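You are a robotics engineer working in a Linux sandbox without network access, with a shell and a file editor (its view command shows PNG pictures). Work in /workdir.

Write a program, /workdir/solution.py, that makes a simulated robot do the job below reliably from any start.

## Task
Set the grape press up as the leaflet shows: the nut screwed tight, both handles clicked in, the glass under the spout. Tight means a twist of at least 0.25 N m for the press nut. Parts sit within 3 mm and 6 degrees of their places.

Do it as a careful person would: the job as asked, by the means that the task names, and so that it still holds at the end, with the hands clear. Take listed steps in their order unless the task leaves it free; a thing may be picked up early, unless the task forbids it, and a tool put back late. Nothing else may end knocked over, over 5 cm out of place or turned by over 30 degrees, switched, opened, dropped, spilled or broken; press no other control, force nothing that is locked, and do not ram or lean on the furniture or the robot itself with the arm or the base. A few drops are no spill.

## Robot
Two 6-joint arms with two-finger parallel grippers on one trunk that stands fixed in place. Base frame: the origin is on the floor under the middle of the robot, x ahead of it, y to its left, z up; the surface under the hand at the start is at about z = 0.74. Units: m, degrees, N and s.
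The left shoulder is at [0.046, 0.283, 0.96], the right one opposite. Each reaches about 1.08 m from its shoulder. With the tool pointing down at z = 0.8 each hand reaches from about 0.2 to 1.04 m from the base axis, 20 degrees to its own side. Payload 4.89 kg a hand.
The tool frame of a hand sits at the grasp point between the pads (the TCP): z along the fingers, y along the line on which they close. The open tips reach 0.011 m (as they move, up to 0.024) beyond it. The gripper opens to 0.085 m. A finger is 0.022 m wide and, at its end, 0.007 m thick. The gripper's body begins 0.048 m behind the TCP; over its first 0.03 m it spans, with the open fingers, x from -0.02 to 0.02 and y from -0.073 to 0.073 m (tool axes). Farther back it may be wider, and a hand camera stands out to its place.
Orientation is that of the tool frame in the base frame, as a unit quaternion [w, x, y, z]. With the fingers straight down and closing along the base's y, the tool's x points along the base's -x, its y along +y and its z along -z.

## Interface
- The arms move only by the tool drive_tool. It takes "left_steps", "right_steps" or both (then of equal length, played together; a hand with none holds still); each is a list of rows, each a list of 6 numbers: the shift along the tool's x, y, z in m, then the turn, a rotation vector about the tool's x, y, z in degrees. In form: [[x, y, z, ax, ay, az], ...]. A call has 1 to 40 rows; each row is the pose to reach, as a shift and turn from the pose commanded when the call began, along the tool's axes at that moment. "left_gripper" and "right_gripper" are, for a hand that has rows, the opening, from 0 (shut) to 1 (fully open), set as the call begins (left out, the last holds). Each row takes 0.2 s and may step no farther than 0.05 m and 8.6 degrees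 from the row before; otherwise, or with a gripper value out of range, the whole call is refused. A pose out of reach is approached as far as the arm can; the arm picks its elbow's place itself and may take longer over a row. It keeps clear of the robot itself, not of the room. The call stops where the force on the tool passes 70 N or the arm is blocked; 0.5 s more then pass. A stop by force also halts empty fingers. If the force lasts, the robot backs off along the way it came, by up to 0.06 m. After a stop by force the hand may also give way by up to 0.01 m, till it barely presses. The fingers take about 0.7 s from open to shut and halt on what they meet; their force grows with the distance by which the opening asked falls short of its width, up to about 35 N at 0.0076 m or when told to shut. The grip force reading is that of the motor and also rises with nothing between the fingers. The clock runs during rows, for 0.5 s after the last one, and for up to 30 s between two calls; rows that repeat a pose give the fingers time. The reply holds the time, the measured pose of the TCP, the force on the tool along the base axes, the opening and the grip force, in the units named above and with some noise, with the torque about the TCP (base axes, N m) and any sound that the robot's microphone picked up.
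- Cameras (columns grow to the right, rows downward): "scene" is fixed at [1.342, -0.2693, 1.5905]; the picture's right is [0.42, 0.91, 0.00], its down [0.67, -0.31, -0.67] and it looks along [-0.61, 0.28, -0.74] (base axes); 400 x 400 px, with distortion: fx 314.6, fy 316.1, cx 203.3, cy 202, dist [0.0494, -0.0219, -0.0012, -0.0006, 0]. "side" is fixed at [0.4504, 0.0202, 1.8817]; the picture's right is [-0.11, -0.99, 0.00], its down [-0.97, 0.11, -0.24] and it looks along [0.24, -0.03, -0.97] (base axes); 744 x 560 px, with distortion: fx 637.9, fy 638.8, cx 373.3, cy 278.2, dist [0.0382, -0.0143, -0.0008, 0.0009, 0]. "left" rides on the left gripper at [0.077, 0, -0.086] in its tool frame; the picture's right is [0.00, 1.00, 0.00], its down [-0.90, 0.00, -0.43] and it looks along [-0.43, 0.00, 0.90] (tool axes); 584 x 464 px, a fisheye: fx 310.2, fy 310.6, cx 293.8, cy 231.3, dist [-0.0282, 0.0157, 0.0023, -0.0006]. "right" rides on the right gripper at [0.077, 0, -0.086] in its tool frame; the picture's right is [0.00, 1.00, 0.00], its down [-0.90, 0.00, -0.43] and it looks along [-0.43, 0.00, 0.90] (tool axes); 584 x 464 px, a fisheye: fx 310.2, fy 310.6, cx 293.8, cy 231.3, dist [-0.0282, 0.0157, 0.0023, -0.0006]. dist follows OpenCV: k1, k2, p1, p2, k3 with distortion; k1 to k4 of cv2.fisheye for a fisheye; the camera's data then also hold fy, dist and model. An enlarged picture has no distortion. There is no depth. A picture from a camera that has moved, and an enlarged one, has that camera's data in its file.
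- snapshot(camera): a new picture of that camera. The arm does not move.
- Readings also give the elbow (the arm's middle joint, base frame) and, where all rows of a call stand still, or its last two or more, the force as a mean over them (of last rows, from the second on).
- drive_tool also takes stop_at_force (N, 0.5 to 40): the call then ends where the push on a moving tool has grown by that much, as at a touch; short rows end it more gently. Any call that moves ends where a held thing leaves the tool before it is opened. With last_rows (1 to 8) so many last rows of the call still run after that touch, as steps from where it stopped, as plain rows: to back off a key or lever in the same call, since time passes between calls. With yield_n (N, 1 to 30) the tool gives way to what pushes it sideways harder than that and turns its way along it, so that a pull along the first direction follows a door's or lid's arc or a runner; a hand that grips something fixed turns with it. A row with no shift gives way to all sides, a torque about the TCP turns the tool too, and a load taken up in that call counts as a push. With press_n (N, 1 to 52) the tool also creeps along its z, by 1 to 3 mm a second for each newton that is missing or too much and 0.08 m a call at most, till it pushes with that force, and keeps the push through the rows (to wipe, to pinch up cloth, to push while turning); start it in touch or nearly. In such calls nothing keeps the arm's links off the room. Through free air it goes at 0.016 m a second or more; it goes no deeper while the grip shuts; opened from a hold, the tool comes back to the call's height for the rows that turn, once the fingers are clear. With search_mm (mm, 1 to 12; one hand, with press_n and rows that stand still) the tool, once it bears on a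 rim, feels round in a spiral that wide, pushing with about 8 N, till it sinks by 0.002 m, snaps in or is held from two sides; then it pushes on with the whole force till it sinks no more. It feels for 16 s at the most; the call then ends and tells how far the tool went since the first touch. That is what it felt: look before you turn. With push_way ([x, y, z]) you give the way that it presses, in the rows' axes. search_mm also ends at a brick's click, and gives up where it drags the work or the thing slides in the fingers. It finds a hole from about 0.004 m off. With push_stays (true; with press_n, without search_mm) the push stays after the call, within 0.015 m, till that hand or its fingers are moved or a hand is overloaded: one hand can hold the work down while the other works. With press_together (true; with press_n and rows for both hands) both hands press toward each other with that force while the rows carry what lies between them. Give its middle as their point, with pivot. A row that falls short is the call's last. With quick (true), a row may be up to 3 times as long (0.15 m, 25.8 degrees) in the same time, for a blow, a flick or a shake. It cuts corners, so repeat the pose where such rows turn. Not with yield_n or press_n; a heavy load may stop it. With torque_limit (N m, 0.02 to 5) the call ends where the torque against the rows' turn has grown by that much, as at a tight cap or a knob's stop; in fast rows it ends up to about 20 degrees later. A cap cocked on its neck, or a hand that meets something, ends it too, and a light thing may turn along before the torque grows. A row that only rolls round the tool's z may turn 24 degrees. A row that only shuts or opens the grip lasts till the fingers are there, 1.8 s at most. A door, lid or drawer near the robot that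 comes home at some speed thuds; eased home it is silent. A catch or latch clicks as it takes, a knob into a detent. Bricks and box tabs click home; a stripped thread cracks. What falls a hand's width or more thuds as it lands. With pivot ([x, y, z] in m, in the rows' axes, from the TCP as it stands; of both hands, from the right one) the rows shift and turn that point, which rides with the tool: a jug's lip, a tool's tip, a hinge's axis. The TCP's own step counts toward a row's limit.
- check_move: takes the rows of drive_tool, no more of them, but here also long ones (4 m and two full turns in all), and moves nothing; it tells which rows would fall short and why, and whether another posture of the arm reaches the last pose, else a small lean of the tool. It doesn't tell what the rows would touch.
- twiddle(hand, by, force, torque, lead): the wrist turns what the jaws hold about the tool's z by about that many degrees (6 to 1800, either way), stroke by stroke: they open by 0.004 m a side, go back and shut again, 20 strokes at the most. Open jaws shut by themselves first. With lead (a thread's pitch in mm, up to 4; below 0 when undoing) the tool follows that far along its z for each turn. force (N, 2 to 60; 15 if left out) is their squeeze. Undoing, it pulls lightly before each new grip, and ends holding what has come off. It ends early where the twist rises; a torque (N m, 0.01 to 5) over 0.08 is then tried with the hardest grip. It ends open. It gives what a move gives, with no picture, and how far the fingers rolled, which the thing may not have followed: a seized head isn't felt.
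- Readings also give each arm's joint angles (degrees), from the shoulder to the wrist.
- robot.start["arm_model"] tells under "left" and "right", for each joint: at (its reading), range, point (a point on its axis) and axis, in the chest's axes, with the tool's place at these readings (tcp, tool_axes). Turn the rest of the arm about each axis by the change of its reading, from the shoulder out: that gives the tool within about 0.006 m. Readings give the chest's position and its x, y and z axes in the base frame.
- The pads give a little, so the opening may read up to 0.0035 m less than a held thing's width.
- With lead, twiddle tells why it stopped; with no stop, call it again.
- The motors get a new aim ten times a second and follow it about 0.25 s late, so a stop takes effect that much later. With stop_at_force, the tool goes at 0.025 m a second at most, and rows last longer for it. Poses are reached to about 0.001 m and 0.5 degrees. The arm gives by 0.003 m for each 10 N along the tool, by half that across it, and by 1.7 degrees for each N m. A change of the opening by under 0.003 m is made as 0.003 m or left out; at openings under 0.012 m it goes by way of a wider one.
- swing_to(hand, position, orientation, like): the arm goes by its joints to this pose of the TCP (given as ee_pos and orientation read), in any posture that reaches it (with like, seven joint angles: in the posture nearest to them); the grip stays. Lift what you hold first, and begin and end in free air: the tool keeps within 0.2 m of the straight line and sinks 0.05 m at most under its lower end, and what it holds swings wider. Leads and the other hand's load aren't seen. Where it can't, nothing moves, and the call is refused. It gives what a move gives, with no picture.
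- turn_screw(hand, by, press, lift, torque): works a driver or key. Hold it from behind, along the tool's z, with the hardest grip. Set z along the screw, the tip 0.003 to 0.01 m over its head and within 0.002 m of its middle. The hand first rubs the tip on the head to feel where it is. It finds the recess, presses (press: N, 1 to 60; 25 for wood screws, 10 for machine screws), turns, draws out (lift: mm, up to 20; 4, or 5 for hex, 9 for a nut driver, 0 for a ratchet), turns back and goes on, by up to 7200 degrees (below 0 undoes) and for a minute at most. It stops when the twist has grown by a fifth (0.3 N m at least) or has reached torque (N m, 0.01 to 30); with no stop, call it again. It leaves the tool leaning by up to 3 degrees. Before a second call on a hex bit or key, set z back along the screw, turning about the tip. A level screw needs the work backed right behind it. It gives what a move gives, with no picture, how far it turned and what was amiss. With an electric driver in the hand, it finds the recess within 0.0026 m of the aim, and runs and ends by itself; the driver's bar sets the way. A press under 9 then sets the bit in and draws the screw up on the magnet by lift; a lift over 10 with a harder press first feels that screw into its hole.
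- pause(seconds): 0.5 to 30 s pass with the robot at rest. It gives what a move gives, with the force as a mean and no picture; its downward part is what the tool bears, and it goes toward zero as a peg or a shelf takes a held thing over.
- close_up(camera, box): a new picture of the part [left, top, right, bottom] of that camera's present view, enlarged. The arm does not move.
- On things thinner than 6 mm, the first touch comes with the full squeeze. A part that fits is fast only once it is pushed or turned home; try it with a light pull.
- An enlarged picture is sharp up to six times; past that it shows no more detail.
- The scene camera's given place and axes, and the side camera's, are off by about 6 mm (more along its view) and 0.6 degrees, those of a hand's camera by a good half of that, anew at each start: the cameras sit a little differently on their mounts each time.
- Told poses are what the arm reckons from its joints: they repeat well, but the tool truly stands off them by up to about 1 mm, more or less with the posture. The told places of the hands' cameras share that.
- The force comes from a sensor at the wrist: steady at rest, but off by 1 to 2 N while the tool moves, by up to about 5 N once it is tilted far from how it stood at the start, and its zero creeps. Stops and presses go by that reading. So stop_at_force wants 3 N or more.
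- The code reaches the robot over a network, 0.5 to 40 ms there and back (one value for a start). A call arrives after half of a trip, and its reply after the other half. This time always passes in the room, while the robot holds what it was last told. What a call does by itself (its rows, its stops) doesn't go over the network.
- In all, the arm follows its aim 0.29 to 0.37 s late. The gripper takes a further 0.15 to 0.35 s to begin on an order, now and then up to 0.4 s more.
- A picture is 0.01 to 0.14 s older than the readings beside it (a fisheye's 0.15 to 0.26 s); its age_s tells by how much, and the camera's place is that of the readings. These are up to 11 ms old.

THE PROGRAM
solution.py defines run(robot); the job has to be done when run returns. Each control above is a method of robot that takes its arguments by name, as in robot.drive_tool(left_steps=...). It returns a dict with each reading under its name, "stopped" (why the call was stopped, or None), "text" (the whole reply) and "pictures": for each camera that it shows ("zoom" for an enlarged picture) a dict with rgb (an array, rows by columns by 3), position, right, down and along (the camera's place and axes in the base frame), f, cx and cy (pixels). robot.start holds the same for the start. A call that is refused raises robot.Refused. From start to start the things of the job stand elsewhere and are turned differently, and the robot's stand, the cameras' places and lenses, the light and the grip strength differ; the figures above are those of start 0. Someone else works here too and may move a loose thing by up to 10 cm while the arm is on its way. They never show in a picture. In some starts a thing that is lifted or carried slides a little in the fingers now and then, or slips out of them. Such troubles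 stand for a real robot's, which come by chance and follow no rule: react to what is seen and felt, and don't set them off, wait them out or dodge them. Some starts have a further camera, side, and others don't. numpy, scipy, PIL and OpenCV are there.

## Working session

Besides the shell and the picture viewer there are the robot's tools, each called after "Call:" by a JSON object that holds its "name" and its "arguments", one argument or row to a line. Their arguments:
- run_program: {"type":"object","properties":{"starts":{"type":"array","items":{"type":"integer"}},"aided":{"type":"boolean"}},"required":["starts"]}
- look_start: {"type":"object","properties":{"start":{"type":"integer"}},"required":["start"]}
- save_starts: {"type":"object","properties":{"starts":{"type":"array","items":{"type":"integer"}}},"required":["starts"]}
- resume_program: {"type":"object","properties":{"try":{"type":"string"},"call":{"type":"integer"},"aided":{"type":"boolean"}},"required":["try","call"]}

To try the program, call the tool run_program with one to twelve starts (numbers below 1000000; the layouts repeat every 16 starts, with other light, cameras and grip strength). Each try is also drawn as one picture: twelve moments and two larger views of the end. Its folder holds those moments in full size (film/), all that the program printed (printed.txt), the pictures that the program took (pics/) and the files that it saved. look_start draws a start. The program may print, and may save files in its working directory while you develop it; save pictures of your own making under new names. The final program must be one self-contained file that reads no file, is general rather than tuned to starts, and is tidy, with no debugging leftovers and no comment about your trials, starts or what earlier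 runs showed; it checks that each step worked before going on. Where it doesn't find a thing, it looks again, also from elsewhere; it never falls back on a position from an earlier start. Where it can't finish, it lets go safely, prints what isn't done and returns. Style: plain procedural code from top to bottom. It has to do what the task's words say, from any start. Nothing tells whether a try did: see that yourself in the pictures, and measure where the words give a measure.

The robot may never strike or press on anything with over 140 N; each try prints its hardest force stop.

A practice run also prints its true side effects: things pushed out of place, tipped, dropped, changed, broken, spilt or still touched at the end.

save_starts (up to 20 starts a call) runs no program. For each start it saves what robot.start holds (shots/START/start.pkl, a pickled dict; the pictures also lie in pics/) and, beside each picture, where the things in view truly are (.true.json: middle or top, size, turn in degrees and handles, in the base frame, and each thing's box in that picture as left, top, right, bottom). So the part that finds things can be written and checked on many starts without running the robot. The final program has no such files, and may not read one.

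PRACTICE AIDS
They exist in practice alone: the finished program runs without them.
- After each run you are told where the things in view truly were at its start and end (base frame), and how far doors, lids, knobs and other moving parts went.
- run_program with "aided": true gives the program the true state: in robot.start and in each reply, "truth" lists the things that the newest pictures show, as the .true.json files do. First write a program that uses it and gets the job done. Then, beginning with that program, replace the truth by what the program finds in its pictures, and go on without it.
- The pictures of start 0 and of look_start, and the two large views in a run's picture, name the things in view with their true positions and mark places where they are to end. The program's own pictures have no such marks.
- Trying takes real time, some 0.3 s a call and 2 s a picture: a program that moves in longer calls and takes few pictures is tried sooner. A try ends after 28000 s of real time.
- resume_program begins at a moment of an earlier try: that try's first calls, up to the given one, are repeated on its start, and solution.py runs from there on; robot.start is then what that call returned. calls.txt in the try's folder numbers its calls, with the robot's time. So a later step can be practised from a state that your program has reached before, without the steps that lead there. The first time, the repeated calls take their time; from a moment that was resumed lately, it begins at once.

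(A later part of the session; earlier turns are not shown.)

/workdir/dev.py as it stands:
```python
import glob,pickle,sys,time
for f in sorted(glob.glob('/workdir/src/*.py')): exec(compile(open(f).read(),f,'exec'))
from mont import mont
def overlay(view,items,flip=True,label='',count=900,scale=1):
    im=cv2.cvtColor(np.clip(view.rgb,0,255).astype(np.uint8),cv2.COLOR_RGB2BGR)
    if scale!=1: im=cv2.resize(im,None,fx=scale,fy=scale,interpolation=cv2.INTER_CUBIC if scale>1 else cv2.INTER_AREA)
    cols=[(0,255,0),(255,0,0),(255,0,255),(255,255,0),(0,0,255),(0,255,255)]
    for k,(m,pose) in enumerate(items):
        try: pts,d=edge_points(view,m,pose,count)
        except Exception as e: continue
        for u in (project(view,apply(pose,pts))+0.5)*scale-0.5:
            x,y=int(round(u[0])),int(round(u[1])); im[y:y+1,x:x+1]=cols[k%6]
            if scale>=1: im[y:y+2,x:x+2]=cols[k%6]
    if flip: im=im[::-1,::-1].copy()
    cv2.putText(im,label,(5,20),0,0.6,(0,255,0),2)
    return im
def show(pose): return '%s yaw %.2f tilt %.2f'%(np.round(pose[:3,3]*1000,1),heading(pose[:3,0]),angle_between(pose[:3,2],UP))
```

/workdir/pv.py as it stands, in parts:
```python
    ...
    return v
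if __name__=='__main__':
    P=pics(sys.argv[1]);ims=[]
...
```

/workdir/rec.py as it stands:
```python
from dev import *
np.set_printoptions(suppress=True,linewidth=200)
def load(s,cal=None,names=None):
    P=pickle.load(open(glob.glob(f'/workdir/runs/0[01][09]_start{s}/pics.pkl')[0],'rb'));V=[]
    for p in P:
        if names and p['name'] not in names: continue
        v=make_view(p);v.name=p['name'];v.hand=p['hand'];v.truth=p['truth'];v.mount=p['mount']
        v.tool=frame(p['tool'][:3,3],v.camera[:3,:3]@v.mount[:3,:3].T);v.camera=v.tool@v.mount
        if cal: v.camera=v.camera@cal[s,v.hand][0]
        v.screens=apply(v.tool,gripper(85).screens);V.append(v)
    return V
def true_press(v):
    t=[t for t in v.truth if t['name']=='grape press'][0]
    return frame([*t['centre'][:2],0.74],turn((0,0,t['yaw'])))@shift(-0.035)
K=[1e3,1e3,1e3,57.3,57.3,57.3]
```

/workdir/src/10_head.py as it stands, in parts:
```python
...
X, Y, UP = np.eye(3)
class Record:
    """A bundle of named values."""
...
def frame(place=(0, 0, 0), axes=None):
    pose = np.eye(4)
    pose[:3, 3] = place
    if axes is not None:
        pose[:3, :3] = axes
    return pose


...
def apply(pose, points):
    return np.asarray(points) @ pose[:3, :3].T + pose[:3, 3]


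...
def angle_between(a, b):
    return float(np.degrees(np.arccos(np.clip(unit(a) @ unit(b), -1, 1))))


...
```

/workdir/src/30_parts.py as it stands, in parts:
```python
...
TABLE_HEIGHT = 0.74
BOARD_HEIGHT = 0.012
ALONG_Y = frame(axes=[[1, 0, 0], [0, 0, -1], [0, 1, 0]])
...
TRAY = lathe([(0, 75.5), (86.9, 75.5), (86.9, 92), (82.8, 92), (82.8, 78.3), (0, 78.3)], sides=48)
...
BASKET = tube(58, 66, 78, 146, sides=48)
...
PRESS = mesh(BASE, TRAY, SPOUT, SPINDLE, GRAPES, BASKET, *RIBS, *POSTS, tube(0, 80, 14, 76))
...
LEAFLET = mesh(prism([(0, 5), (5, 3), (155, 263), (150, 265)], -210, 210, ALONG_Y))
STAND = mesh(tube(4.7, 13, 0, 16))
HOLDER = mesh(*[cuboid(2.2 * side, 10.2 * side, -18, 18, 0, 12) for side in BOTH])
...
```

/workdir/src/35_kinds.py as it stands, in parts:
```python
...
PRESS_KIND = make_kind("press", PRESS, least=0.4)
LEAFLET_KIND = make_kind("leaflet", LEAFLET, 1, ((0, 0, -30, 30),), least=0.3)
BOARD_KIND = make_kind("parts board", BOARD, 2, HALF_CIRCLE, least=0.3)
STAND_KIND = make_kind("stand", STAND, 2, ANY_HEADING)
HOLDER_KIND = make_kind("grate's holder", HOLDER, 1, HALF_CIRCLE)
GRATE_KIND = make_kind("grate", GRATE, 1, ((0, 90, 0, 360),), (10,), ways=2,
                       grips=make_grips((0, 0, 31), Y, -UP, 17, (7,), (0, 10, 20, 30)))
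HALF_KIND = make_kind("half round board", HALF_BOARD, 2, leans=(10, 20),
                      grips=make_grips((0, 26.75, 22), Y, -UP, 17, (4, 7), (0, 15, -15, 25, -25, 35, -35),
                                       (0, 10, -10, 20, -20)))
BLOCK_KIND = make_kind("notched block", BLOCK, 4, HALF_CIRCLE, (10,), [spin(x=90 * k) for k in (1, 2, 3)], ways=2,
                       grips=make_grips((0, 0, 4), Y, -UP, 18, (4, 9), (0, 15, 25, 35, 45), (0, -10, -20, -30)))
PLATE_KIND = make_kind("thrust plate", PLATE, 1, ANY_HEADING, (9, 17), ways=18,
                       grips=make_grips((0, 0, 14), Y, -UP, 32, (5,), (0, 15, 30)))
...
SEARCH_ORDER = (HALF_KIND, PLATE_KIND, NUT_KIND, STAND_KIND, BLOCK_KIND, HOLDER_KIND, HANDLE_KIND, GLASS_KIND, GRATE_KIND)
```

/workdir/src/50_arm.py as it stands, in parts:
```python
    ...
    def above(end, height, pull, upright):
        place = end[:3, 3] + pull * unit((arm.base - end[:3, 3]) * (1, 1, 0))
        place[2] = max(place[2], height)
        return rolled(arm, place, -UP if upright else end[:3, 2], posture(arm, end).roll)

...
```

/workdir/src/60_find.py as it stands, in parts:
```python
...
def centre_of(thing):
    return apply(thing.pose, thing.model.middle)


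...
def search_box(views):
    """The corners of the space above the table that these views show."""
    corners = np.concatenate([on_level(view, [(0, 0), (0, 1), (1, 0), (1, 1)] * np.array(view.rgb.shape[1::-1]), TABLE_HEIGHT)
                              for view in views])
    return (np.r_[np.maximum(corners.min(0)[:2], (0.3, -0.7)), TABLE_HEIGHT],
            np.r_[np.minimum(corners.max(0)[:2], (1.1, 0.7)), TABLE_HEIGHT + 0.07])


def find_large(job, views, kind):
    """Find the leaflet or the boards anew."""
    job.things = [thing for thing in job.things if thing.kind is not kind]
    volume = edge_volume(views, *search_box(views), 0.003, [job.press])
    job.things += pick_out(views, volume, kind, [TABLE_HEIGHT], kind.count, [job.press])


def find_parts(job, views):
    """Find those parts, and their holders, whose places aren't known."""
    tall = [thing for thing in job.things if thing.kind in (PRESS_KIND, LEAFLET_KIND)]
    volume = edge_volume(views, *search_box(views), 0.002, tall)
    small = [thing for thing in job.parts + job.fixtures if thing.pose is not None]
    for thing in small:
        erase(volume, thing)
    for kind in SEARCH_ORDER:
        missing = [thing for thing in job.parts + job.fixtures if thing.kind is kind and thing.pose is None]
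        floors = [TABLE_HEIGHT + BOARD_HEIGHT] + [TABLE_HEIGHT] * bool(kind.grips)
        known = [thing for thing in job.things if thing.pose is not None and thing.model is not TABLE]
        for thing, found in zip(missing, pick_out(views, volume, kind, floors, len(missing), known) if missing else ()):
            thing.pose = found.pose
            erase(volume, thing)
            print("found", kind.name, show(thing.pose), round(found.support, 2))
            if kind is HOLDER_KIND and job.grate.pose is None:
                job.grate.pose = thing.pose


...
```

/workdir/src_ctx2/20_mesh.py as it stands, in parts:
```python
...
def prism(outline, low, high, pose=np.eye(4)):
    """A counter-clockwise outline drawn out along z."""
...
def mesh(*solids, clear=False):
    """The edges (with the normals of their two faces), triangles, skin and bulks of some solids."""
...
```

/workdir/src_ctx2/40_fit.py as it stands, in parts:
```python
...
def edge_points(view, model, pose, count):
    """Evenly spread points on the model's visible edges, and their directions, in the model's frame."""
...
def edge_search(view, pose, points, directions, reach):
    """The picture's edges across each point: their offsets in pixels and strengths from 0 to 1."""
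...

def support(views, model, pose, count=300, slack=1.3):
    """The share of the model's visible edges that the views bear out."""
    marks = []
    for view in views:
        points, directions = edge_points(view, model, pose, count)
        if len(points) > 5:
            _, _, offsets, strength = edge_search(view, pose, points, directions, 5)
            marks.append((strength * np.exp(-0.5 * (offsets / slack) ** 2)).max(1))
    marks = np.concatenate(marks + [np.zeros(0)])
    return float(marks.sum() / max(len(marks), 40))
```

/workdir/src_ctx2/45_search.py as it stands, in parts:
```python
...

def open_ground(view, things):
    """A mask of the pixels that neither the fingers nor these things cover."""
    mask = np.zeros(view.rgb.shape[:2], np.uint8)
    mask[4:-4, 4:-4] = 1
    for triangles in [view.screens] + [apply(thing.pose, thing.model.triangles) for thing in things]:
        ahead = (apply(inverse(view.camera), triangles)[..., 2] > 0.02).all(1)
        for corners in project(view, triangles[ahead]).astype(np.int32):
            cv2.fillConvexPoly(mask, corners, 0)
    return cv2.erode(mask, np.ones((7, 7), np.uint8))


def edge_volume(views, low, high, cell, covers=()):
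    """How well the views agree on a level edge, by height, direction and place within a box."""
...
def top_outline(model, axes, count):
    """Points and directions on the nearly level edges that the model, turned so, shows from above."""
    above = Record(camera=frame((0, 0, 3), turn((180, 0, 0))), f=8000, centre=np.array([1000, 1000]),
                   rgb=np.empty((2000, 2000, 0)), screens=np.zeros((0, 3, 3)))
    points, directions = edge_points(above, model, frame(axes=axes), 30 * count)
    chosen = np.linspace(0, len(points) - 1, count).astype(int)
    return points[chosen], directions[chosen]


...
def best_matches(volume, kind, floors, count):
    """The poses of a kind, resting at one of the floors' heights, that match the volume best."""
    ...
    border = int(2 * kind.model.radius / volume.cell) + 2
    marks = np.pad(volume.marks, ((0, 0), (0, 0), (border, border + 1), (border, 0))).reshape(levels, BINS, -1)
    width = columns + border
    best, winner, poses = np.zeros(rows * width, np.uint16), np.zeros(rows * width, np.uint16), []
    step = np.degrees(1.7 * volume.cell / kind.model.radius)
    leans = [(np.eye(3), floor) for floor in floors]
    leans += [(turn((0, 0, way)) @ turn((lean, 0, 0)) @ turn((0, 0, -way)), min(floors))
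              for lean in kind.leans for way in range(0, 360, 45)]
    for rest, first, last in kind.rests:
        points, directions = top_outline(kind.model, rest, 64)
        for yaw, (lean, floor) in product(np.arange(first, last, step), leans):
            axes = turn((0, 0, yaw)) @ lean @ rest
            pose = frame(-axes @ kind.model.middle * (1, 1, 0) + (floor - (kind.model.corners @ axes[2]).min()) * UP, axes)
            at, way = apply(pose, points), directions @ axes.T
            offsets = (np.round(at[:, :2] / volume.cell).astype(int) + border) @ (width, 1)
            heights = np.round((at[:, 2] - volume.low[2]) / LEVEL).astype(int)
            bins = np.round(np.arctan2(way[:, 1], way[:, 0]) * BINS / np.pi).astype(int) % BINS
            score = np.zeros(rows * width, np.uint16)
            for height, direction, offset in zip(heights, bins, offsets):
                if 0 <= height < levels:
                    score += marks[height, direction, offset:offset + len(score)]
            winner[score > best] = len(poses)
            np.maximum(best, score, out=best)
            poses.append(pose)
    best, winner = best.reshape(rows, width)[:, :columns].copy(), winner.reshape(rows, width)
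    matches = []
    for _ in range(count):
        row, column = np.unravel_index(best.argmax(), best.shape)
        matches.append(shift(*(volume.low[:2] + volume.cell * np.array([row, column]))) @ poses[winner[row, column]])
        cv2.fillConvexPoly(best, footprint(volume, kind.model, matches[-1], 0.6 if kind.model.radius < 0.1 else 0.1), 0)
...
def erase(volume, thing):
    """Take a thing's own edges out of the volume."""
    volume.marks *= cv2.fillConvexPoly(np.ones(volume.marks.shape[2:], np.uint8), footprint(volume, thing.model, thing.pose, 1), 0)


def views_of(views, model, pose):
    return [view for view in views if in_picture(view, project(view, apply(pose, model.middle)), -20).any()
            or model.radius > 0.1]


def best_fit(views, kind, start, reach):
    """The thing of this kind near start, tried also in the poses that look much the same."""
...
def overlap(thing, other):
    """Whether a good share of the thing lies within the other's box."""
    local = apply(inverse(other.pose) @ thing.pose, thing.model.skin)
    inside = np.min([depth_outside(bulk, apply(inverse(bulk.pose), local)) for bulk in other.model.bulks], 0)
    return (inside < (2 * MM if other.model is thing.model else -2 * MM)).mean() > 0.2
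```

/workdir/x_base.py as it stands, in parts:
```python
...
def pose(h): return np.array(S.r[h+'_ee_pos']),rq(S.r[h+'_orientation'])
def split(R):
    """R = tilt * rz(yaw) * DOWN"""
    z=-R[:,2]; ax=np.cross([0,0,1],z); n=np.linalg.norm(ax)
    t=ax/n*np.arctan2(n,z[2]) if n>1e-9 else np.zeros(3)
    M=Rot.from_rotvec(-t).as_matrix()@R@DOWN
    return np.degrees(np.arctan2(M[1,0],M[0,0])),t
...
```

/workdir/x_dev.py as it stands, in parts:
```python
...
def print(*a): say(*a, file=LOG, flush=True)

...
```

```bash
cd /workdir && cp -r src src_ctx3 && cat > d6.py <<'EOF'
"""all candidates of every kind on the recorded surveys"""
from rec import *
import scipy.linalg
cal=pickle.load(open('cal.pkl','rb'))
def truths(V):
    T={}
    for v in V:
        for t in v.truth: T[t['name'],tuple(t['centre'])]=t
    return list(T.values())
def measures(views, model, pose, count=300, slack=1.3):
    M,D,n=[],[],0
    for view in views:
        points, directions = edge_points(view, model, pose, count)
        if len(points) > 5:
            _, _, offsets, strength = edge_search(view, pose, points, directions, 5)
            M.append((strength * np.exp(-0.5 * (offsets / slack) ** 2)).max(1));D.append(directions);n+=1
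    if not n: return 0,0,0,0
    M,D=np.concatenate(M),np.concatenate(D)
    acr=np.eye(3)-D[:,:,None]*D[:,None]
    w=scipy.linalg.eigh((M[:,None,None]*acr).sum(0),acr.sum(0)+3*np.eye(3),eigvals_only=True)[0]
    return M.mean(),w,len(M),n
NAMES={'half round board':'half','thrust plate':'plate','nut':'nut','notched block':'block','handle':'handle','glass':'glass',"grate's holder":'grate','grate':'XX','stand':'YY'}
if __name__=='__main__':
  for s in map(int,sys.argv[1:]):
    t0=time.time();V=load(s,cal,names=['survey']);T=truths(V);print('\n==',s)
    job=Record(press=Record(kind=PRESS_KIND,model=PRESS,pose=cal[s,'left'][1]));job.things=[job.press]
    for k in (LEAFLET_KIND,BOARD_KIND): find_large(job,V,k)
    print('large',[(t.kind.name,round(t.support,2)) for t in job.things[1:]])
    volume = edge_volume(V, *search_box(V), 0.002, [t for t in job.things if t.kind in (PRESS_KIND,LEAFLET_KIND)])
    for kind in SEARCH_ORDER[:-1]:
        floors = [TABLE_HEIGHT + BOARD_HEIGHT] + [TABLE_HEIGHT] * bool(kind.grips)
        fits=[best_fit(V,kind,m,0.004) for m in best_matches(volume,kind,floors,8+4*kind.count)]
        tt=[t for t in T if NAMES[kind.name] in t['name']];out=[];hit={}
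        for rank,f in enumerate(fits):
            c=centre_of(f);d=[np.linalg.norm((c-t['centre'])[:2]) for t in tt];m=measures(views_of(V,f.model,f.pose),f.model,f.pose)
            good=d and min(d)<0.004
            near=d and min(d)<0.03
            low=(apply(f.pose,f.model.corners)[:,2].min()-0.74)*1000
            txt='#%d %.2f/%.2f n%d v%d z%.0f'%(rank,*m,low)
            if good or kind is STAND_KIND and m[0]>0.5:
                k=int(np.argmin(d)) if d else rank
                if k not in hit or hit[k][0]<m[0]: hit[k]=(m[0],txt+(' tilt %.0f/%d'%(angle_between(f.pose[:3,2],UP),tt[k]['tilt']) if d and abs(angle_between(f.pose[:3,2],UP)-tt[k]['tilt'])>8 else ''),f)
            elif not near and not any(overlap(f,o) for o in job.things): out.append((m[1],txt+' @%d,%d'%tuple(c[:2]*1000)))
        for h in hit.values(): erase(volume,h[2]);job.things.append(h[2])
        print(' ',kind.name[-6:],[h[1] for h in hit.values()],'MISS %s'%[t['centre'] for k,t in enumerate(tt) if k not in hit] if len(hit)<len(tt) else '','ghost:',max(out)[1] if out else '')
    print('%.0f s'%(time.time()-t0),flush=True)
EOF
export OMP_NUM_THREADS=1 OPENBLAS_NUM_THREADS=1; python d6.py 0 1 2 3 4 5 6 7 > o1.txt & python d6.py 8 9 10 11 12 13 14 15 > o2.txt; wait; cat o1.txt o2.txt
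```

```text
== 0
large [('leaflet', 0.68), ('parts board', 0.68), ('parts board', 0.65)]
   board ['#0 0.79/0.76 n1518 v6 z-0', '#1 0.78/0.76 n1341 v5 z-1']  ghost: #4 0.47/0.20 n1120 v4 z-4 @832,381
   plate ['#0 0.69/0.68 n1330 v6 z-1']  ghost: #2 0.39/0.30 n108 v1 z2 @315,122
  nut ['#0 0.72/0.68 n778 v4 z12']  ghost: #5 0.26/0.24 n865 v4 z-2 @801,361
  stand ['#0 0.85/0.82 n318 v4 z12', '#1 0.78/0.73 n287 v4 z12']  ghost: #7 0.31/0.27 n237 v4 z12 @900,280
   block ['#0 0.82/0.68 n835 v6 z12', '#1 0.83/0.68 n639 v4 z11', '#2 0.82/0.72 n580 v4 z11', '#8 0.80/0.79 n452 v4 z11']  ghost: #22 0.72/0.41 n386 v2 z-2 @505,452
  holder ['#1 0.72/0.66 n545 v6 z11']  ghost: #11 0.26/0.23 n859 v6 z11 @637,185
  handle ['#5 0.83/0.74 n281 v4 z12', '#9 0.61/0.53 n177 v4 z3 tilt 82/90']  ghost: #15 0.32/0.28 n127 v2 z-4 @964,306
  glass ['#0 0.57/0.56 n1434 v6 z-0']  ghost: #8 0.27/0.25 n566 v2 z-5 @946,279
22 s

== 1
large [('leaflet', 0.74), ('parts board', 0.82), ('parts board', 0.82)]
   board ['#0 0.83/0.81 n1188 v4 z-1', '#1 0.82/0.79 n1522 v6 z12']  ghost: #7 0.34/0.18 n1728 v6 z-6 @713,168
   plate ['#0 0.74/0.72 n1401 v6 z11']  ghost: #1 0.30/0.29 n1042 v4 z12 @826,-417
  nut ['#0 0.77/0.75 n914 v4 z13']  ghost: #4 0.27/0.24 n879 v4 z-1 @816,262
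  stand ['#0 0.82/0.78 n377 v5 z12', '#1 0.81/0.80 n307 v4 z12']  ghost: #3 0.35/0.28 n338 v6 z12 @778,161
   block ['#0 0.85/0.76 n1069 v6 z12', '#1 0.84/0.67 n602 v4 z11', '#2 0.86/0.72 n625 v4 z11', '#3 0.82/0.70 n1049 v6 z10']  ghost: #15 0.46/0.44 n313 v2 z-12 @467,-546
  holder ['#0 0.71/0.69 n744 v6 z12']  ghost: #11 0.40/0.25 n578 v4 z13 @587,174
  handle ['#0 0.74/0.61 n302 v4 z12'] MISS [[0.883, 0.3, 0.756]] ghost: #8 0.28/0.24 n151 v2 z2 @466,-554
  glass ['#0 0.66/0.65 n1684 v6 z12']  ghost: #9 0.27/0.22 n921 v4 z-0 @884,281
22 s

== 2
large [('leaflet', 0.75), ('parts board', 0.72), ('parts board', 0.7)]
   board ['#0 0.84/0.82 n1028 v4 z-1', '#1 0.81/0.76 n1148 v4 z12']  ghost: #11 0.29/0.16 n1300 v6 z6 @777,390
   plate ['#0 0.77/0.74 n1113 v4 z11']  ghost: #1 0.27/0.24 n1052 v5 z6 @797,-326
  nut ['#0 0.74/0.71 n920 v4 z12']  ghost: #4 0.27/0.23 n923 v4 z12 @840,-304
  stand ['#0 0.81/0.78 n357 v6 z12', '#1 0.81/0.80 n504 v6 z12']  ghost: #3 0.34/0.26 n317 v4 z12 @784,255
   block ['#0 0.87/0.76 n683 v4 z11', '#1 0.79/0.76 n703 v4 z12', '#2 0.84/0.68 n1073 v6 z11', '#3 0.88/0.76 n679 v4 z10']  ghost: #19 0.41/0.12 n969 v5 z-4 @659,-96
  holder ['#9 0.70/0.68 n851 v6 z12']  ghost: #7 0.32/0.22 n679 v5 z12 @629,-101
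  handle ['#0 0.77/0.74 n484 v6 z11', '#1 0.78/0.66 n398 v6 z11']  ghost: #3 0.41/0.23 n312 v4 z2 @551,-103
  glass ['#0 0.62/0.61 n1142 v4 z12']  ghost: #10 0.26/0.19 n301 v1 z-1 @418,521
25 s

== 3
large [('leaflet', 0.74), ('parts board', 0.84), ('parts board', 0.81)]
   board ['#0 0.77/0.74 n1026 v4 z12', '#1 0.87/0.85 n536 v2 z-1']  ghost: #7 0.36/0.16 n594 v2 z-5 @461,-105
   plate ['#0 0.68/0.67 n1055 v4 z12']  ghost: #1 0.28/0.26 n1306 v6 z5 @761,-136
  nut ['#0 0.72/0.71 n1117 v6 z12']  ghost: #4 0.23/0.21 n927 v6 z3 @784,-99
  stand ['#0 0.85/0.82 n558 v6 z12', '#1 0.77/0.75 n484 v6 z12']  ghost: #2 0.35/0.29 n542 v6 z12 @636,-250
   block ['#0 0.84/0.70 n1027 v6 z11', '#1 0.82/0.74 n1014 v6 z11', '#2 0.85/0.67 n818 v6 z11', '#4 0.86/0.82 n778 v4 z10']  ghost: #8 0.53/0.25 n642 v4 z-8 @477,-98
  holder ['#0 0.71/0.64 n754 v6 z11']  ghost: #1 0.24/0.08 n551 v4 z13 @484,-80
  handle ['#0 0.74/0.61 n516 v6 z11', '#1 0.63/0.60 n484 v6 z12']  ghost: #4 0.47/0.38 n288 v3 z3 @524,-318
  glass ['#0 0.67/0.66 n826 v3 z10']  ghost: #7 0.23/0.21 n680 v3 z-3 @459,416
22 s

== 4
large [('leaflet', 0.83), ('parts board', 0.72), ('parts board', 0.71)]
   board ['#0 0.82/0.79 n1603 v6 z12', '#1 0.78/0.77 n1680 v6 z12']  ghost: #12 0.26/0.09 n1603 v6 z-5 @680,177
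   plate ['#0 0.71/0.68 n1077 v4 z-0']  ghost: #1 0.41/0.33 n112 v1 z4 @315,125
  nut ['#0 0.78/0.75 n496 v4 z-1']  ghost: #10 0.16/0.13 n202 v1 z-3 @350,114
  stand ['#0 0.88/0.83 n320 v5 z12', '#1 0.82/0.76 n285 v4 z12']  ghost: #2 0.38/0.33 n349 v6 z12 @780,250
   block ['#0 0.82/0.68 n623 v4 z10', '#2 0.83/0.67 n635 v4 z10', '#5 0.89/0.73 n823 v6 z11', '#8 0.83/0.77 n641 v4 z11']  ghost: #20 0.54/0.30 n808 v6 z10 @751,-200
  holder [] MISS [[0.779, -0.36, 0.771]] ghost: #4 0.34/0.16 n805 v6 z11 @649,-162
  handle ['#2 0.80/0.67 n331 v6 z11', '#5 0.71/0.61 n302 v6 z11']  ghost: #12 0.34/0.11 n385 v6 z3 @730,159
  glass ['#0 0.64/0.62 n1112 v5 z-0']  ghost: #2 0.40/0.21 n135 v1 z2 @325,113
22 s

== 5
large [('leaflet', 0.91), ('parts board', 0.77), ('parts board', 0.71)]
   board ['#0 0.86/0.80 n1135 v4 z0', '#2 0.82/0.80 n1113 v4 z1']  ghost: #7 0.39/0.22 n1276 v5 z10 @639,88
   plate ['#0 0.68/0.64 n902 v4 z1']  ghost: #1 0.30/0.29 n996 v4 z12 @849,-284
  nut ['#0 0.77/0.77 n910 v4 z11']  ghost: #1 0.25/0.24 n946 v4 z11 @800,-281
  stand ['#0 0.82/0.78 n343 v5 z12', '#1 0.80/0.76 n299 v4 z12']  ghost: #13 0.30/0.27 n478 v6 z12 @735,-336
   block ['#0 0.84/0.70 n620 v4 z12', '#2 0.76/0.62 n573 v4 z12', '#3 0.72/0.50 n711 v6 z11 tilt 13/0', '#4 0.87/0.79 n919 v6 z10']  ghost: #13 0.49/0.44 n342 v2 z-3 @465,-545
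  holder ['#1 0.75/0.69 n706 v6 z11']  ghost: #5 0.43/0.18 n803 v6 z14 @682,113
  handle ['#0 0.73/0.61 n525 v6 z11', '#1 0.69/0.64 n515 v6 z12']  ghost: #10 0.25/0.22 n344 v5 z-6 @621,-175
  glass ['#0 0.64/0.63 n1559 v6 z11']  ghost: #9 0.18/0.14 n562 v2 z1 @518,-561
22 s

== 6
large [('leaflet', 0.85), ('parts board', 0.82), ('parts board', 0.69)]
   board ['#0 0.81/0.78 n1522 v6 z11', '#1 0.78/0.72 n1187 v4 z12']  ghost: #7 0.35/0.16 n1174 v4 z7 @582,330
   plate ['#0 0.70/0.69 n1327 v6 z11']  ghost: #1 0.26/0.22 n970 v4 z-3 @807,417
  nut ['#0 0.65/0.63 n704 v4 z-1']  ghost: #11 0.24/0.22 n876 v4 z-7 @810,421
  stand ['#0 0.80/0.78 n418 v6 z12', '#1 0.78/0.76 n306 v4 z12']  ghost: #12 0.28/0.27 n448 v6 z12 @731,-261
   block ['#0 0.87/0.70 n1014 v6 z11', '#22 0.79/0.78 n634 v4 z10', '#3 0.77/0.76 n694 v4 z11'] MISS [[0.885, 0.295, 0.749]] ghost: #16 0.49/0.34 n336 v2 z-1 @463,591
  holder [] MISS [[0.737, -0.262, 0.771]] ghost: #8 0.34/0.09 n668 v6 z10 @618,-62
  handle ['#0 0.71/0.68 n290 v4 z11', '#2 0.74/0.70 n281 v4 z11']  ghost: #15 0.38/0.21 n337 v5 z4 @603,513
  glass ['#0 0.60/0.58 n1200 v4 z13']  ghost: #8 0.24/0.19 n287 v1 z2 @354,-371
23 s

== 7
large [('leaflet', 0.88), ('parts board', 0.75), ('parts board', 0.64)]
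   board ['#0 0.78/0.69 n1583 v6 z12', '#1 0.82/0.78 n1651 v6 z11']  ghost: #7 0.24/0.18 n1073 v4 z-5 @808,-221
   plate ['#0 0.55/0.53 n1419 v6 z-0']  ghost: #1 0.30/0.30 n1314 v6 z11 @757,-242
  nut ['#0 0.79/0.76 n1099 v6 z12']  ghost: #1 0.29/0.26 n841 v4 z-0 @807,-202
  stand ['#0 0.75/0.71 n284 v4 z12', '#1 0.73/0.69 n313 v4 z12']  ghost: #11 0.30/0.24 n380 v5 z13 @754,-412
   block ['#0 0.86/0.70 n536 v4 z12', '#1 0.84/0.67 n878 v6 z12', '#2 0.82/0.69 n591 v4 z11', '#4 0.81/0.66 n562 v4 z-1']  ghost: #19 0.64/0.35 n421 v2 z-0 @521,-504
  holder ['#3 0.73/0.67 n641 v5 z12']  ghost: #10 0.25/0.10 n808 v6 z14 @695,357
  handle ['#6 0.69/0.61 n200 v4 z10', '#7 0.58/0.53 n243 v4 z11']  ghost: #12 0.30/0.22 n349 v5 z-7 @607,107
  glass ['#0 0.64/0.63 n1198 v5 z13']  ghost: #3 0.30/0.20 n142 v1 z-1 @323,-167
24 s

== 8
large [('leaflet', 0.81), ('parts board', 0.81), ('parts board', 0.74)]
   board ['#0 0.85/0.84 n1164 v4 z11', '#1 0.70/0.63 n1432 v6 z11']  ghost: #2 0.43/0.24 n1053 v4 z-2 @835,226
   plate ['#0 0.65/0.63 n1593 v6 z11']  ghost: #9 0.35/0.33 n785 v4 z-8 @888,-236
  nut ['#0 0.75/0.70 n808 v4 z0']  ghost: #4 0.20/0.15 n1180 v6 z-3 @732,277
  stand ['#0 0.72/0.67 n402 v6 z12', '#1 0.70/0.67 n300 v4 z12']  ghost: #4 0.31/0.27 n443 v6 z12 @724,-296
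   block ['#0 0.84/0.70 n879 v6 z12', '#1 0.79/0.70 n1062 v6 z11', '#2 0.82/0.63 n744 v6 z12', '#3 0.79/0.70 n588 v4 z11']  ghost: #9 0.51/0.49 n339 v2 z0 @464,-443
  holder ['#0 0.75/0.70 n687 v6 z12']  ghost: #11 0.24/0.16 n602 v5 z10 @604,460
  handle ['#0 0.67/0.57 n453 v6 z12', '#1 0.61/0.51 n291 v4 z12']  ghost: #12 0.32/0.29 n295 v4 z-8 @557,206
  glass ['#0 0.66/0.65 n1166 v4 z-0']  ghost: #6 0.23/0.19 n301 v1 z2 @947,-477
24 s

== 9
large [('leaflet', 0.84), ('parts board', 0.76), ('parts board', 0.68)]
   board ['#0 0.74/0.73 n1167 v4 z-1', '#1 0.72/0.71 n1189 v4 z11']  ghost: #3 0.24/0.10 n1539 v6 z10 @674,-225
   plate ['#0 0.68/0.66 n1029 v4 z11']  ghost: #1 0.28/0.26 n1032 v4 z7 @812,-426
  nut ['#0 0.74/0.71 n899 v4 z12']  ghost: #5 0.24/0.21 n1282 v6 z4 @717,-421
  stand ['#0 0.76/0.71 n431 v6 z12', '#1 0.76/0.71 n515 v6 z12']  ghost: #2 0.29/0.23 n518 v6 z12 @675,262
   block ['#0 0.84/0.73 n1160 v6 z11', '#3 0.77/0.62 n707 v6 z11', '#6 0.76/0.65 n1133 v6 z11', '#8 0.81/0.69 n909 v6 z12']  ghost: #9 0.39/0.35 n487 v3 z3 @591,-165
  holder [] MISS [[0.679, -0.408, 0.771]] ghost: #5 0.49/0.10 n741 v5 z12 @633,-201
  handle ['#0 0.66/0.58 n498 v6 z11', '#1 0.63/0.53 n443 v6 z12']  ghost: #6 0.32/0.16 n387 v4 z1 @520,144
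  glass ['#0 0.60/0.58 n844 v3 z-1']  ghost: #11 0.19/0.17 n1625 v6 z-3 @699,-228
24 s

== 10
large [('leaflet', 0.86), ('parts board', 0.71), ('parts board', 0.67)]
   board ['#0 0.86/0.82 n1464 v6 z11', '#1 0.83/0.79 n1168 v4 z-1']  ghost: #3 0.49/0.27 n1442 v6 z-2 @752,-251
   plate ['#0 0.72/0.70 n1062 v4 z11']  ghost: #2 0.31/0.29 n922 v4 z6 @880,-406
  nut ['#0 0.79/0.76 n766 v4 z11']  ghost: #10 0.22/0.19 n894 v4 z14 @830,-400
  stand ['#0 0.83/0.79 n400 v5 z12', '#1 0.81/0.73 n303 v4 z12']  ghost: #4 0.38/0.30 n315 v4 z12 @804,-254
   block ['#0 0.86/0.71 n901 v6 z12', '#1 0.87/0.73 n898 v6 z11', '#6 0.80/0.66 n746 v6 z11', '#3 0.89/0.73 n625 v4 z11']  ghost: #13 0.36/0.34 n460 v2 z4 @499,-154
  holder ['#0 0.72/0.62 n701 v6 z11']  ghost: #3 0.41/0.27 n582 v4 z10 @580,192
  handle ['#0 0.73/0.58 n318 v4 z11', '#3 0.54/0.42 n252 v4 z-3']  ghost: #12 0.54/0.35 n53 v1 z1 @435,501
  glass ['#0 0.67/0.66 n1204 v4 z11']  ghost: #7 0.24/0.22 n1361 v6 z2 @744,313
21 s

== 11
large [('leaflet', 0.76), ('parts board', 0.77), ('parts board', 0.61)]
   board ['#5 0.65/0.61 n951 v4 z11'] MISS [[0.435, -0.226, 0.754]] ghost: #1 0.32/0.08 n1492 v6 z2 @647,214
   plate ['#0 0.63/0.60 n686 v3 z9']  ghost: #10 0.23/0.22 n1314 v6 z5 @741,-312
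  nut [] MISS [[0.747, -0.317, 0.764]] ghost: #11 0.26/0.20 n1223 v6 z0 @753,-271
  stand ['#0 0.64/0.60 n495 v6 z11', '#1 0.61/0.57 n510 v6 z12']  ghost: #14 0.25/0.24 n515 v6 z13 @663,427
   block ['#7 0.70/0.57 n865 v5 z9', '#12 0.64/0.50 n1067 v6 z7'] MISS [[0.653, -0.18, 0.761], [0.782, -0.182, 0.759]] ghost: #13 0.60/0.44 n416 v2 z9 @435,-216
  holder [] MISS [[0.62, -0.301, 0.771]] ghost: #1 0.40/0.10 n741 v5 z12 @640,190
  handle [] MISS [[0.765, 0.449, 0.756], [0.604, 0.364, 0.761]] ghost: #10 0.44/0.23 n155 v2 z-5 @429,192
  glass [] MISS [[0.502, -0.348, 0.778]] ghost: #4 0.25/0.20 n602 v2 z14 @446,-208
20 s

== 12
large [('leaflet', 0.68), ('parts board', 0.75), ('parts board', 0.72)]
   board ['#0 0.86/0.81 n1186 v4 z0', '#1 0.76/0.73 n1186 v4 z-1']  ghost: #3 0.41/0.21 n298 v1 z-5 @415,371
   plate ['#0 0.71/0.68 n1444 v6 z11']  ghost: #4 0.25/0.21 n1125 v6 z-5 @752,-515
  nut ['#0 0.73/0.68 n962 v6 z-1']  ghost: #8 0.25/0.18 n1052 v6 z4 @764,208
  stand ['#0 0.84/0.80 n364 v5 z12', '#1 0.81/0.78 n303 v4 z12']  ghost: #3 0.37/0.30 n287 v4 z12 @851,129
   block ['#0 0.85/0.73 n925 v6 z12', '#1 0.80/0.66 n585 v4 z12', '#2 0.82/0.67 n1145 v6 z12', '#3 0.84/0.71 n791 v6 z10']  ghost: #5 0.73/0.56 n418 v2 z3 @506,353
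  holder ['#0 0.72/0.64 n864 v6 z12']  ghost: #3 0.34/0.22 n311 v2 z12 @346,52
  handle ['#2 0.81/0.74 n285 v4 z11', '#4 0.73/0.64 n270 v4 z11']  ghost: #13 0.70/0.40 n46 v1 z-0 @427,458
  glass ['#0 0.60/0.59 n1468 v6 z12']  ghost: #11 0.28/0.25 n281 v1 z0 @355,-566
20 s

== 13
large [('leaflet', 0.9), ('parts board', 0.87), ('parts board', 0.78)]
   board ['#0 0.83/0.82 n1079 v4 z11', '#1 0.80/0.78 n529 v2 z-2']  ghost: #13 0.25/0.15 n1108 v6 z-9 @772,119
   plate ['#0 0.71/0.64 n507 v2 z-0']  ghost: #2 0.32/0.31 n1335 v6 z12 @750,-236
  nut ['#0 0.77/0.74 n1195 v6 z11']  ghost: #1 0.30/0.28 n1308 v6 z4 @656,-244
  stand ['#0 0.84/0.81 n535 v6 z12', '#1 0.78/0.75 n498 v6 z12']  ghost: #15 0.29/0.27 n387 v5 z12 @751,-80
   block ['#0 0.78/0.70 n1095 v6 z12', '#1 0.85/0.71 n1157 v6 z12', '#2 0.85/0.80 n601 v5 z-1', '#7 0.79/0.72 n661 v4 z-1']  ghost: #17 0.57/0.27 n750 v5 z-10 @706,534
  holder ['#0 0.73/0.67 n880 v6 z11']  ghost: #3 0.34/0.07 n758 v6 z12 @700,254
  handle ['#0 0.71/0.62 n534 v6 z12', '#1 0.71/0.61 n345 v4 z12']  ghost: #11 0.32/0.30 n253 v3 z4 @526,-39
  glass ['#0 0.63/0.61 n806 v4 z-2']  ghost: #5 0.23/0.20 n602 v2 z-3 @451,298
23 s

== 14
large [('leaflet', 0.7), ('parts board', 0.76), ('parts board', 0.73)]
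   board ['#0 0.87/0.85 n1042 v4 z-2', '#1 0.83/0.82 n1113 v4 z-2']  ghost: #7 0.21/0.12 n1087 v4 z-9 @578,-221
   plate ['#0 0.72/0.68 n1048 v4 z-1']  ghost: #1 0.28/0.27 n1073 v6 z3 @767,-457
  nut ['#0 0.74/0.72 n912 v6 z12']  ghost: #9 0.25/0.24 n1317 v6 z13 @687,-416
  stand ['#0 0.76/0.72 n483 v6 z11', '#1 0.74/0.70 n351 v6 z11']  ghost: #6 0.29/0.25 n339 v6 z12 @751,369
   block ['#2 0.78/0.63 n1157 v6 z11', '#4 0.86/0.78 n1116 v6 z11', '#5 0.81/0.69 n674 v4 z12', '#6 0.84/0.70 n694 v6 z9']  ghost: #18 0.41/0.30 n499 v4 z-8 @595,-137
  holder [] MISS [[0.662, -0.414, 0.771]] ghost: #10 0.41/0.09 n755 v5 z13 @642,-204
  handle ['#2 0.62/0.60 n509 v6 z11', '#3 0.77/0.69 n292 v4 z10']  ghost: #5 0.37/0.14 n350 v6 z3 @746,93
  glass ['#0 0.64/0.63 n1131 v4 z11']  ghost: #11 0.23/0.21 n1073 v4 z8 @492,200
24 s

== 15
large [('leaflet', 0.63), ('parts board', 0.83), ('parts board', 0.8)]
   board ['#1 0.77/0.76 n1060 v4 z11', '#2 0.80/0.77 n1014 v4 z12']  ghost: #12 0.30/0.26 n1074 v6 z-9 @778,-30
   plate ['#0 0.73/0.69 n934 v4 z12']  ghost: #3 0.30/0.29 n1434 v6 z11 @741,-350
  nut ['#0 0.76/0.74 n1244 v6 z12']  ghost: #5 0.24/0.12 n974 v4 z4 @824,235
  stand ['#0 0.90/0.85 n533 v6 z12', '#1 0.80/0.76 n506 v6 z12']  ghost: #2 0.28/0.20 n353 v4 z12 @582,297
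   block ['#7 0.83/0.68 n933 v6 z11', '#11 0.82/0.69 n1080 v6 z11', '#12 0.86/0.76 n1139 v6 z12', '#16 0.87/0.74 n686 v5 z-1']  ghost: #21 0.25/0.24 n704 v5 z-6 @776,120
  holder ['#9 0.73/0.68 n805 v6 z12']  ghost: #8 0.31/0.18 n502 v4 z11 @821,169
  handle ['#13 0.75/0.66 n339 v4 z11'] MISS [[0.692, 0.304, 0.761]] ghost: #2 0.28/0.17 n310 v4 z-6 @819,128
  glass ['#0 0.64/0.63 n1064 v4 z12']  ghost: #1 0.21/0.21 n1269 v6 z-2 @786,230
24 s
```

```bash
cd /workdir && python - <<'EOF'
import re
def sub(path, a, b, n=1):
    s=open(path).read(); assert s.count(a)>=1, (path,a); open(path,'w').write(s.replace(a,b) if n==0 else s.replace(a,b,n))
s=open('src/40_fit.py').read()
i=s.index('def support(')
s=s[:i]+'''def support(views, model, pose, count=300, slack=1.3):
    """The share of the model's visible edges that the views bear out, for the direction in which it is least."""
    marks, lines = np.zeros(0), np.zeros((0, 3))
    for view in views:
        points, directions = edge_points(view, model, pose, count)
        if len(points) > 5:
            _, _, offsets, strength = edge_search(view, pose, points, directions, 5)
            marks = np.r_[marks, (strength * np.exp(-0.5 * (offsets / slack) ** 2)).max(1)]
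            lines = np.r_[lines, directions]
    across = np.eye(3) - lines[:, :, None] * lines[:, None]
    borne = np.tensordot(marks, across, 1) + 3 * np.eye(3) * marks.sum() / (len(marks) + 1)
    weakest = np.linalg.eigvals(np.linalg.solve(across.sum(0) + 3 * np.eye(3), borne)).real.min()
    return float(weakest * min(len(marks) / 60, 1))
'''
open('src/40_fit.py','w').write(s)
sub('src/45_search.py','''    """Points and directions on the nearly level edges that the model, turned so, shows from above."""''',
'''    """Points and directions on the edges that the model, turned so, shows from above: so many that run
    lengthwise, then as many that run crosswise."""''')
sub('src/45_search.py','''    chosen = np.linspace(0, len(points) - 1, count).astype(int)
''','''    x, y, z = np.abs(axes @ directions.T)
    groups = [np.flatnonzero(group & (z < 0.7)) for group in (x > y, x <= y)]
    chosen = np.concatenate([group[np.linspace(0, len(group) - 1, count).astype(int)] for group in groups])
''')
sub('src/45_search.py','edge_points(above, model, frame(axes=axes), 30 * count)','edge_points(above, model, frame(axes=axes), 2000)')
sub('src/45_search.py','''    for rest, first, last in kind.rests:
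        points, directions = top_outline(kind.model, rest, 64)
        for yaw, (lean, floor) in product(np.arange(first, last, step), leans):''','''    for number, (rest, first, last) in enumerate(kind.rests):
        points, directions = top_outline(kind.model, rest, 32)
        for yaw, (lean, floor) in product(np.arange(first, last, step), leans[:len(floors)] if number else leans):''')
sub('src/45_search.py','''            score = np.zeros(rows * width, np.uint16)
            for height, direction, offset in zip(heights, bins, offsets):
                if 0 <= height < levels:
                    score += marks[height, direction, offset:offset + len(score)]
''','''            sums = np.zeros((2, rows * width), np.uint16)
            for k in np.flatnonzero((heights >= 0) & (heights < levels)):
                sums[k // 32] += marks[heights[k], bins[k], offsets[k]:offsets[k] + rows * width]
            score = sums[0] + sums[1] + 2 * np.minimum(*sums)
''')
sub('src/45_search.py','''def open_ground(view, things):
    """A mask of the pixels that neither the fingers nor these things cover."""''','''def open_ground(view, covers):
    """A mask of the pixels that neither the fingers nor these sets of triangles cover."""''')
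sub('src/45_search.py','''    for triangles in [view.screens] + [apply(thing.pose, thing.model.triangles) for thing in things]:''','''    for triangles in [view.screens, *covers]:''')
sub('src/30_parts.py','''STAND = mesh(''','''PRESS_TOP = mesh(TRAY, BASKET)
LEAFLET_TOP = mesh(prism([(20, 39), (25, 37), (155, 263), (150, 265)], -210, 210, ALONG_Y))
STAND = mesh(''')
sub('src/60_find.py','''def find_large(job, views, kind):''','''def busy_patterns(job):
    """The triangles of the basket and the print, whose many edges would mislead a search."""
    tops = {PRESS_KIND: PRESS_TOP, LEAFLET_KIND: LEAFLET_TOP}
    return [apply(thing.pose, tops[thing.kind].triangles) for thing in job.things if thing.kind in tops]


def find_large(job, views, kind):''')
sub('src/60_find.py','0.003, [job.press])','0.003, busy_patterns(job))')
sub('src/60_find.py','''    tall = [thing for thing in job.things if thing.kind in (PRESS_KIND, LEAFLET_KIND)]
    volume = edge_volume(views, *search_box(views), 0.002, tall)''','''    volume = edge_volume(views, *search_box(views), 0.002, busy_patterns(job))''')
sub('d6.py',"[t for t in job.things if t.kind in (PRESS_KIND,LEAFLET_KIND)])","busy_patterns(job))")
sub('d6.py',"""        print(' ',kind.name[-6:],[h[1] for h in hit.values()],'MISS %s'%[t['centre'] for k,t in enumerate(tt) if k not in hit] if len(hit)<len(tt) else '','ghost:',max(out)[1] if out else '')""",
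"""        print(' ',kind.name[-5:],' '.join(h[1].split()[0]+'=%.2f'%h[2].support+(h[1][h[1].index(' tilt'):] if 'tilt' in h[1] else '') for h in hit.values()),'MISS %s'%[t['centre'] for k,t in enumerate(tt) if k not in hit] if len(hit)<len(tt) else '','GHOST '+max(out)[1] if out and max(out)[0]>0.4 else '',end=';')""")
sub('d6.py',"print('large',[(t.kind.name,round(t.support,2)) for t in job.things[1:]])","print([round(t.support,2) for t in job.things[1:]],end='')")
sub('d6.py',"print('\\n==',s)","print('==',s,end=' ')")
EOF
export OMP_NUM_THREADS=1 OPENBLAS_NUM_THREADS=1; python d6.py 0 1 2 3 4 5 6 7 > o1.txt & python d6.py 8 9 10 12 13 14 15 > o2.txt; wait; cat o1.txt o2.txt
```

```text
== 0 [0.64, 0.55, 0.53]  board #0=0.77 #1=0.76  ;  plate #0=0.68  ;  nut #0=0.69  ;  stand #0=0.83 #1=0.75  ;  block #0=0.69 #13=0.73 #2=0.70 #3=0.79  GHOST #18 0.73/0.57 n125 v1 z2 @424,557;  older #0=0.67  ;  andle #1=0.77 MISS [[0.919, 0.285, 0.761]] ;  glass #0=0.56  ;21 s
== 1 [0.69, 0.81, 0.76]  board #0=0.81 #1=0.79  ;  plate #0=0.73  ;  nut #0=0.76  ;  stand #0=0.79 #1=0.81  ;  block #0=0.77 #1=0.72 #2=0.74 #3=0.69  GHOST #7 0.91/0.58 n277 v2 z-8 @314,-398;  older #0=0.69  ;  andle #4=0.64 MISS [[0.883, 0.3, 0.756]] ;  glass #0=0.65  ;20 s
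== 2 [0.42, 0.55, 0.52]  board #0=0.83 #1=0.77  ;  plate #0=0.75  ;  nut #0=0.72  ;  stand #0=0.79 #1=0.80  ;  block #0=0.78 #1=0.69 #2=0.78 #3=0.78  GHOST #10 0.66/0.57 n367 v2 z-4 @491,505;  older #0=0.69  ;  andle #0=0.74 #3=0.66  ;  glass #0=0.61  ;21 s
== 3 [0.58, 0.79, 0.65]  board #0=0.86 #1=0.75  ;  plate #0=0.67  ;  nut #0=0.72  ;  stand #0=0.83 #1=0.76  ;  block #0=0.75 #1=0.71 #2=0.69 #3=0.83  GHOST #16 0.62/0.58 n343 v2 z-3 @477,555;  older #0=0.65  ;  andle #3=0.63 #4=0.62  ;  glass #0=0.67  ;22 s
== 4 [0.52, 0.64, 0.58]  board #0=0.80 #1=0.77  ;  plate #0=0.69  ;  nut #0=0.76  ;  stand #0=0.85 #1=0.78  ;  block #0=0.69 #1=0.75 #2=0.79 #3=0.69  GHOST #22 0.64/0.50 n202 v1 z-1 @441,455;  older #0=0.72  ;  andle #2=0.69 #3=0.62  ;  glass #0=0.62  ;22 s
== 5 [0.83, 0.68, 0.61]  board #0=0.81 #1=0.81  ;  plate #0=0.65  ;  nut #0=0.77  ;  stand #0=0.79 #1=0.78  ;  block #0=0.51 tilt 13/0 #1=0.81 #2=0.64 #3=0.72  GHOST #15 0.64/0.55 n425 v3 z-7 @511,405;  older #0=0.70  ;  andle #3=0.65 #5=0.62  ;  glass #0=0.62  ;22 s
== 6 [0.57, 0.77, 0.56]  board #0=0.78 #1=0.73  ;  plate #0=0.69  ;  nut #0=0.63  ;  stand #0=0.77 #1=0.79  ;  block #3=0.78 #1=0.70 #2=0.76 #9=0.66  GHOST #12 0.65/0.58 n411 v2 z-1 @507,553;  older #0=0.65  GHOST #5 0.44/0.41 n219 v2 z12 @457,559;  andle  MISS [[0.795, 0.37, 0.761], [0.822, 0.318, 0.761]] ;  glass #0=0.58  ;22 s
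== 7 [0.81, 0.74, 0.48]  board #0=0.78 #1=0.70  ;  plate #0=0.53  ;  nut #0=0.77  ;  stand #0=0.73 #1=0.70  ;  block #0=0.68 #1=0.72 #2=0.67 #3=0.71  GHOST #22 0.66/0.45 n207 v1 z1 @441,-504;  older #0=0.69  ;  andle #0=0.61 MISS [[0.885, 0.234, 0.761]] ;  glass #0=0.63  ;23 s
== 8 [0.66, 0.72, 0.69]  board #0=0.84 #1=0.63  ;  plate #0=0.63  ;  nut #0=0.71  ;  stand #0=0.68 #1=0.68  ;  block #0=0.71 #1=0.64 #2=0.72 #3=0.72  GHOST #22 0.64/0.55 n221 v1 z-8 @419,503;  older #0=0.71  ;  andle #3=0.59 MISS [[0.82, 0.431, 0.761]] ;  glass #0=0.65  ;21 s
== 9 [0.46, 0.65, 0.61]  board #0=0.73 #1=0.71  ;  plate #0=0.66  ;  nut #0=0.71  ;  stand #0=0.72 #1=0.72  ;  block #0=0.74 #1=0.66 #2=0.63 #3=0.70  GHOST #16 0.49/0.47 n198 v1 z-3 @429,463;  older #0=0.60  ;  andle  MISS [[0.727, 0.159, 0.761], [0.681, 0.248, 0.761]] ;  glass #0=0.59  ;23 s
== 10 [0.55, 0.56, 0.54]  board #0=0.83 #1=0.80  ;  plate #0=0.71  ;  nut #0=0.77  ;  stand #0=0.80 #1=0.75  ;  block #0=0.75 #1=0.72 #2=0.75 #3=0.68  GHOST #11 0.47/0.41 n218 v1 z-6 @451,444;  older #0=0.64  ;  andle #15=0.59 MISS [[0.907, 0.236, 0.749]] ;  glass #0=0.66  ;21 s
== 12 [0.69, 0.68]  board #0=0.74 #1=0.82  ;  plate #0=0.69  ;  nut #0=0.69  ;  stand #0=0.81 #1=0.79  GHOST #3 0.45/0.40 n118 v2 z12 @938,-61;  block #0=0.74 #1=0.72 #2=0.68 #3=0.69  GHOST #5 0.73/0.58 n413 v2 z-2 @508,354;  older #1=0.65  ;  andle #0=0.76 MISS [[0.795, 0.302, 0.761]] GHOST #13 0.51/0.42 n79 v2 z14 @1031,28;  glass #0=0.59  ;21 s
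== 13 [0.71, 0.83, 0.71]  board #0=0.83 #1=0.79  ;  plate #0=0.65  ;  nut #0=0.74  ;  stand #0=0.82 #1=0.76  ;  block #0=0.71 #1=0.72 #2=0.52 tilt 2/14 #3=0.72 tilt 2/90  GHOST #17 0.63/0.62 n345 v2 z-2 @476,556;  older #0=0.68  ;  andle #4=0.63 #9=0.64  ;  glass #0=0.62  ;22 s
== 14 [0.47, 0.66, 0.62]  board #0=0.86 #1=0.82  ;  plate #0=0.69  ;  nut #0=0.72  ;  stand #0=0.73 #1=0.71  ;  block #0=0.79 #1=0.72 #2=0.71 #3=0.64  GHOST #10 0.64/0.61 n374 v2 z-3 @492,405;  older #0=0.70  ;  andle #0=0.61 #4=0.68  ;  glass #0=0.63  ;21 s
== 15 [0.54, 0.81, 0.69]  board #0=0.76 #1=0.77  ;  plate #0=0.69  ;  nut #0=0.75  ;  stand #0=0.86 #1=0.78  ;  block #0=0.77 #1=0.70 #2=0.70 #3=0.75  GHOST #20 0.49/0.46 n423 v2 z-2 @519,443;  older #0=0.70  ;  andle #0=0.68 MISS [[0.692, 0.304, 0.761]] ;  glass #0=0.63  ;22 s
```

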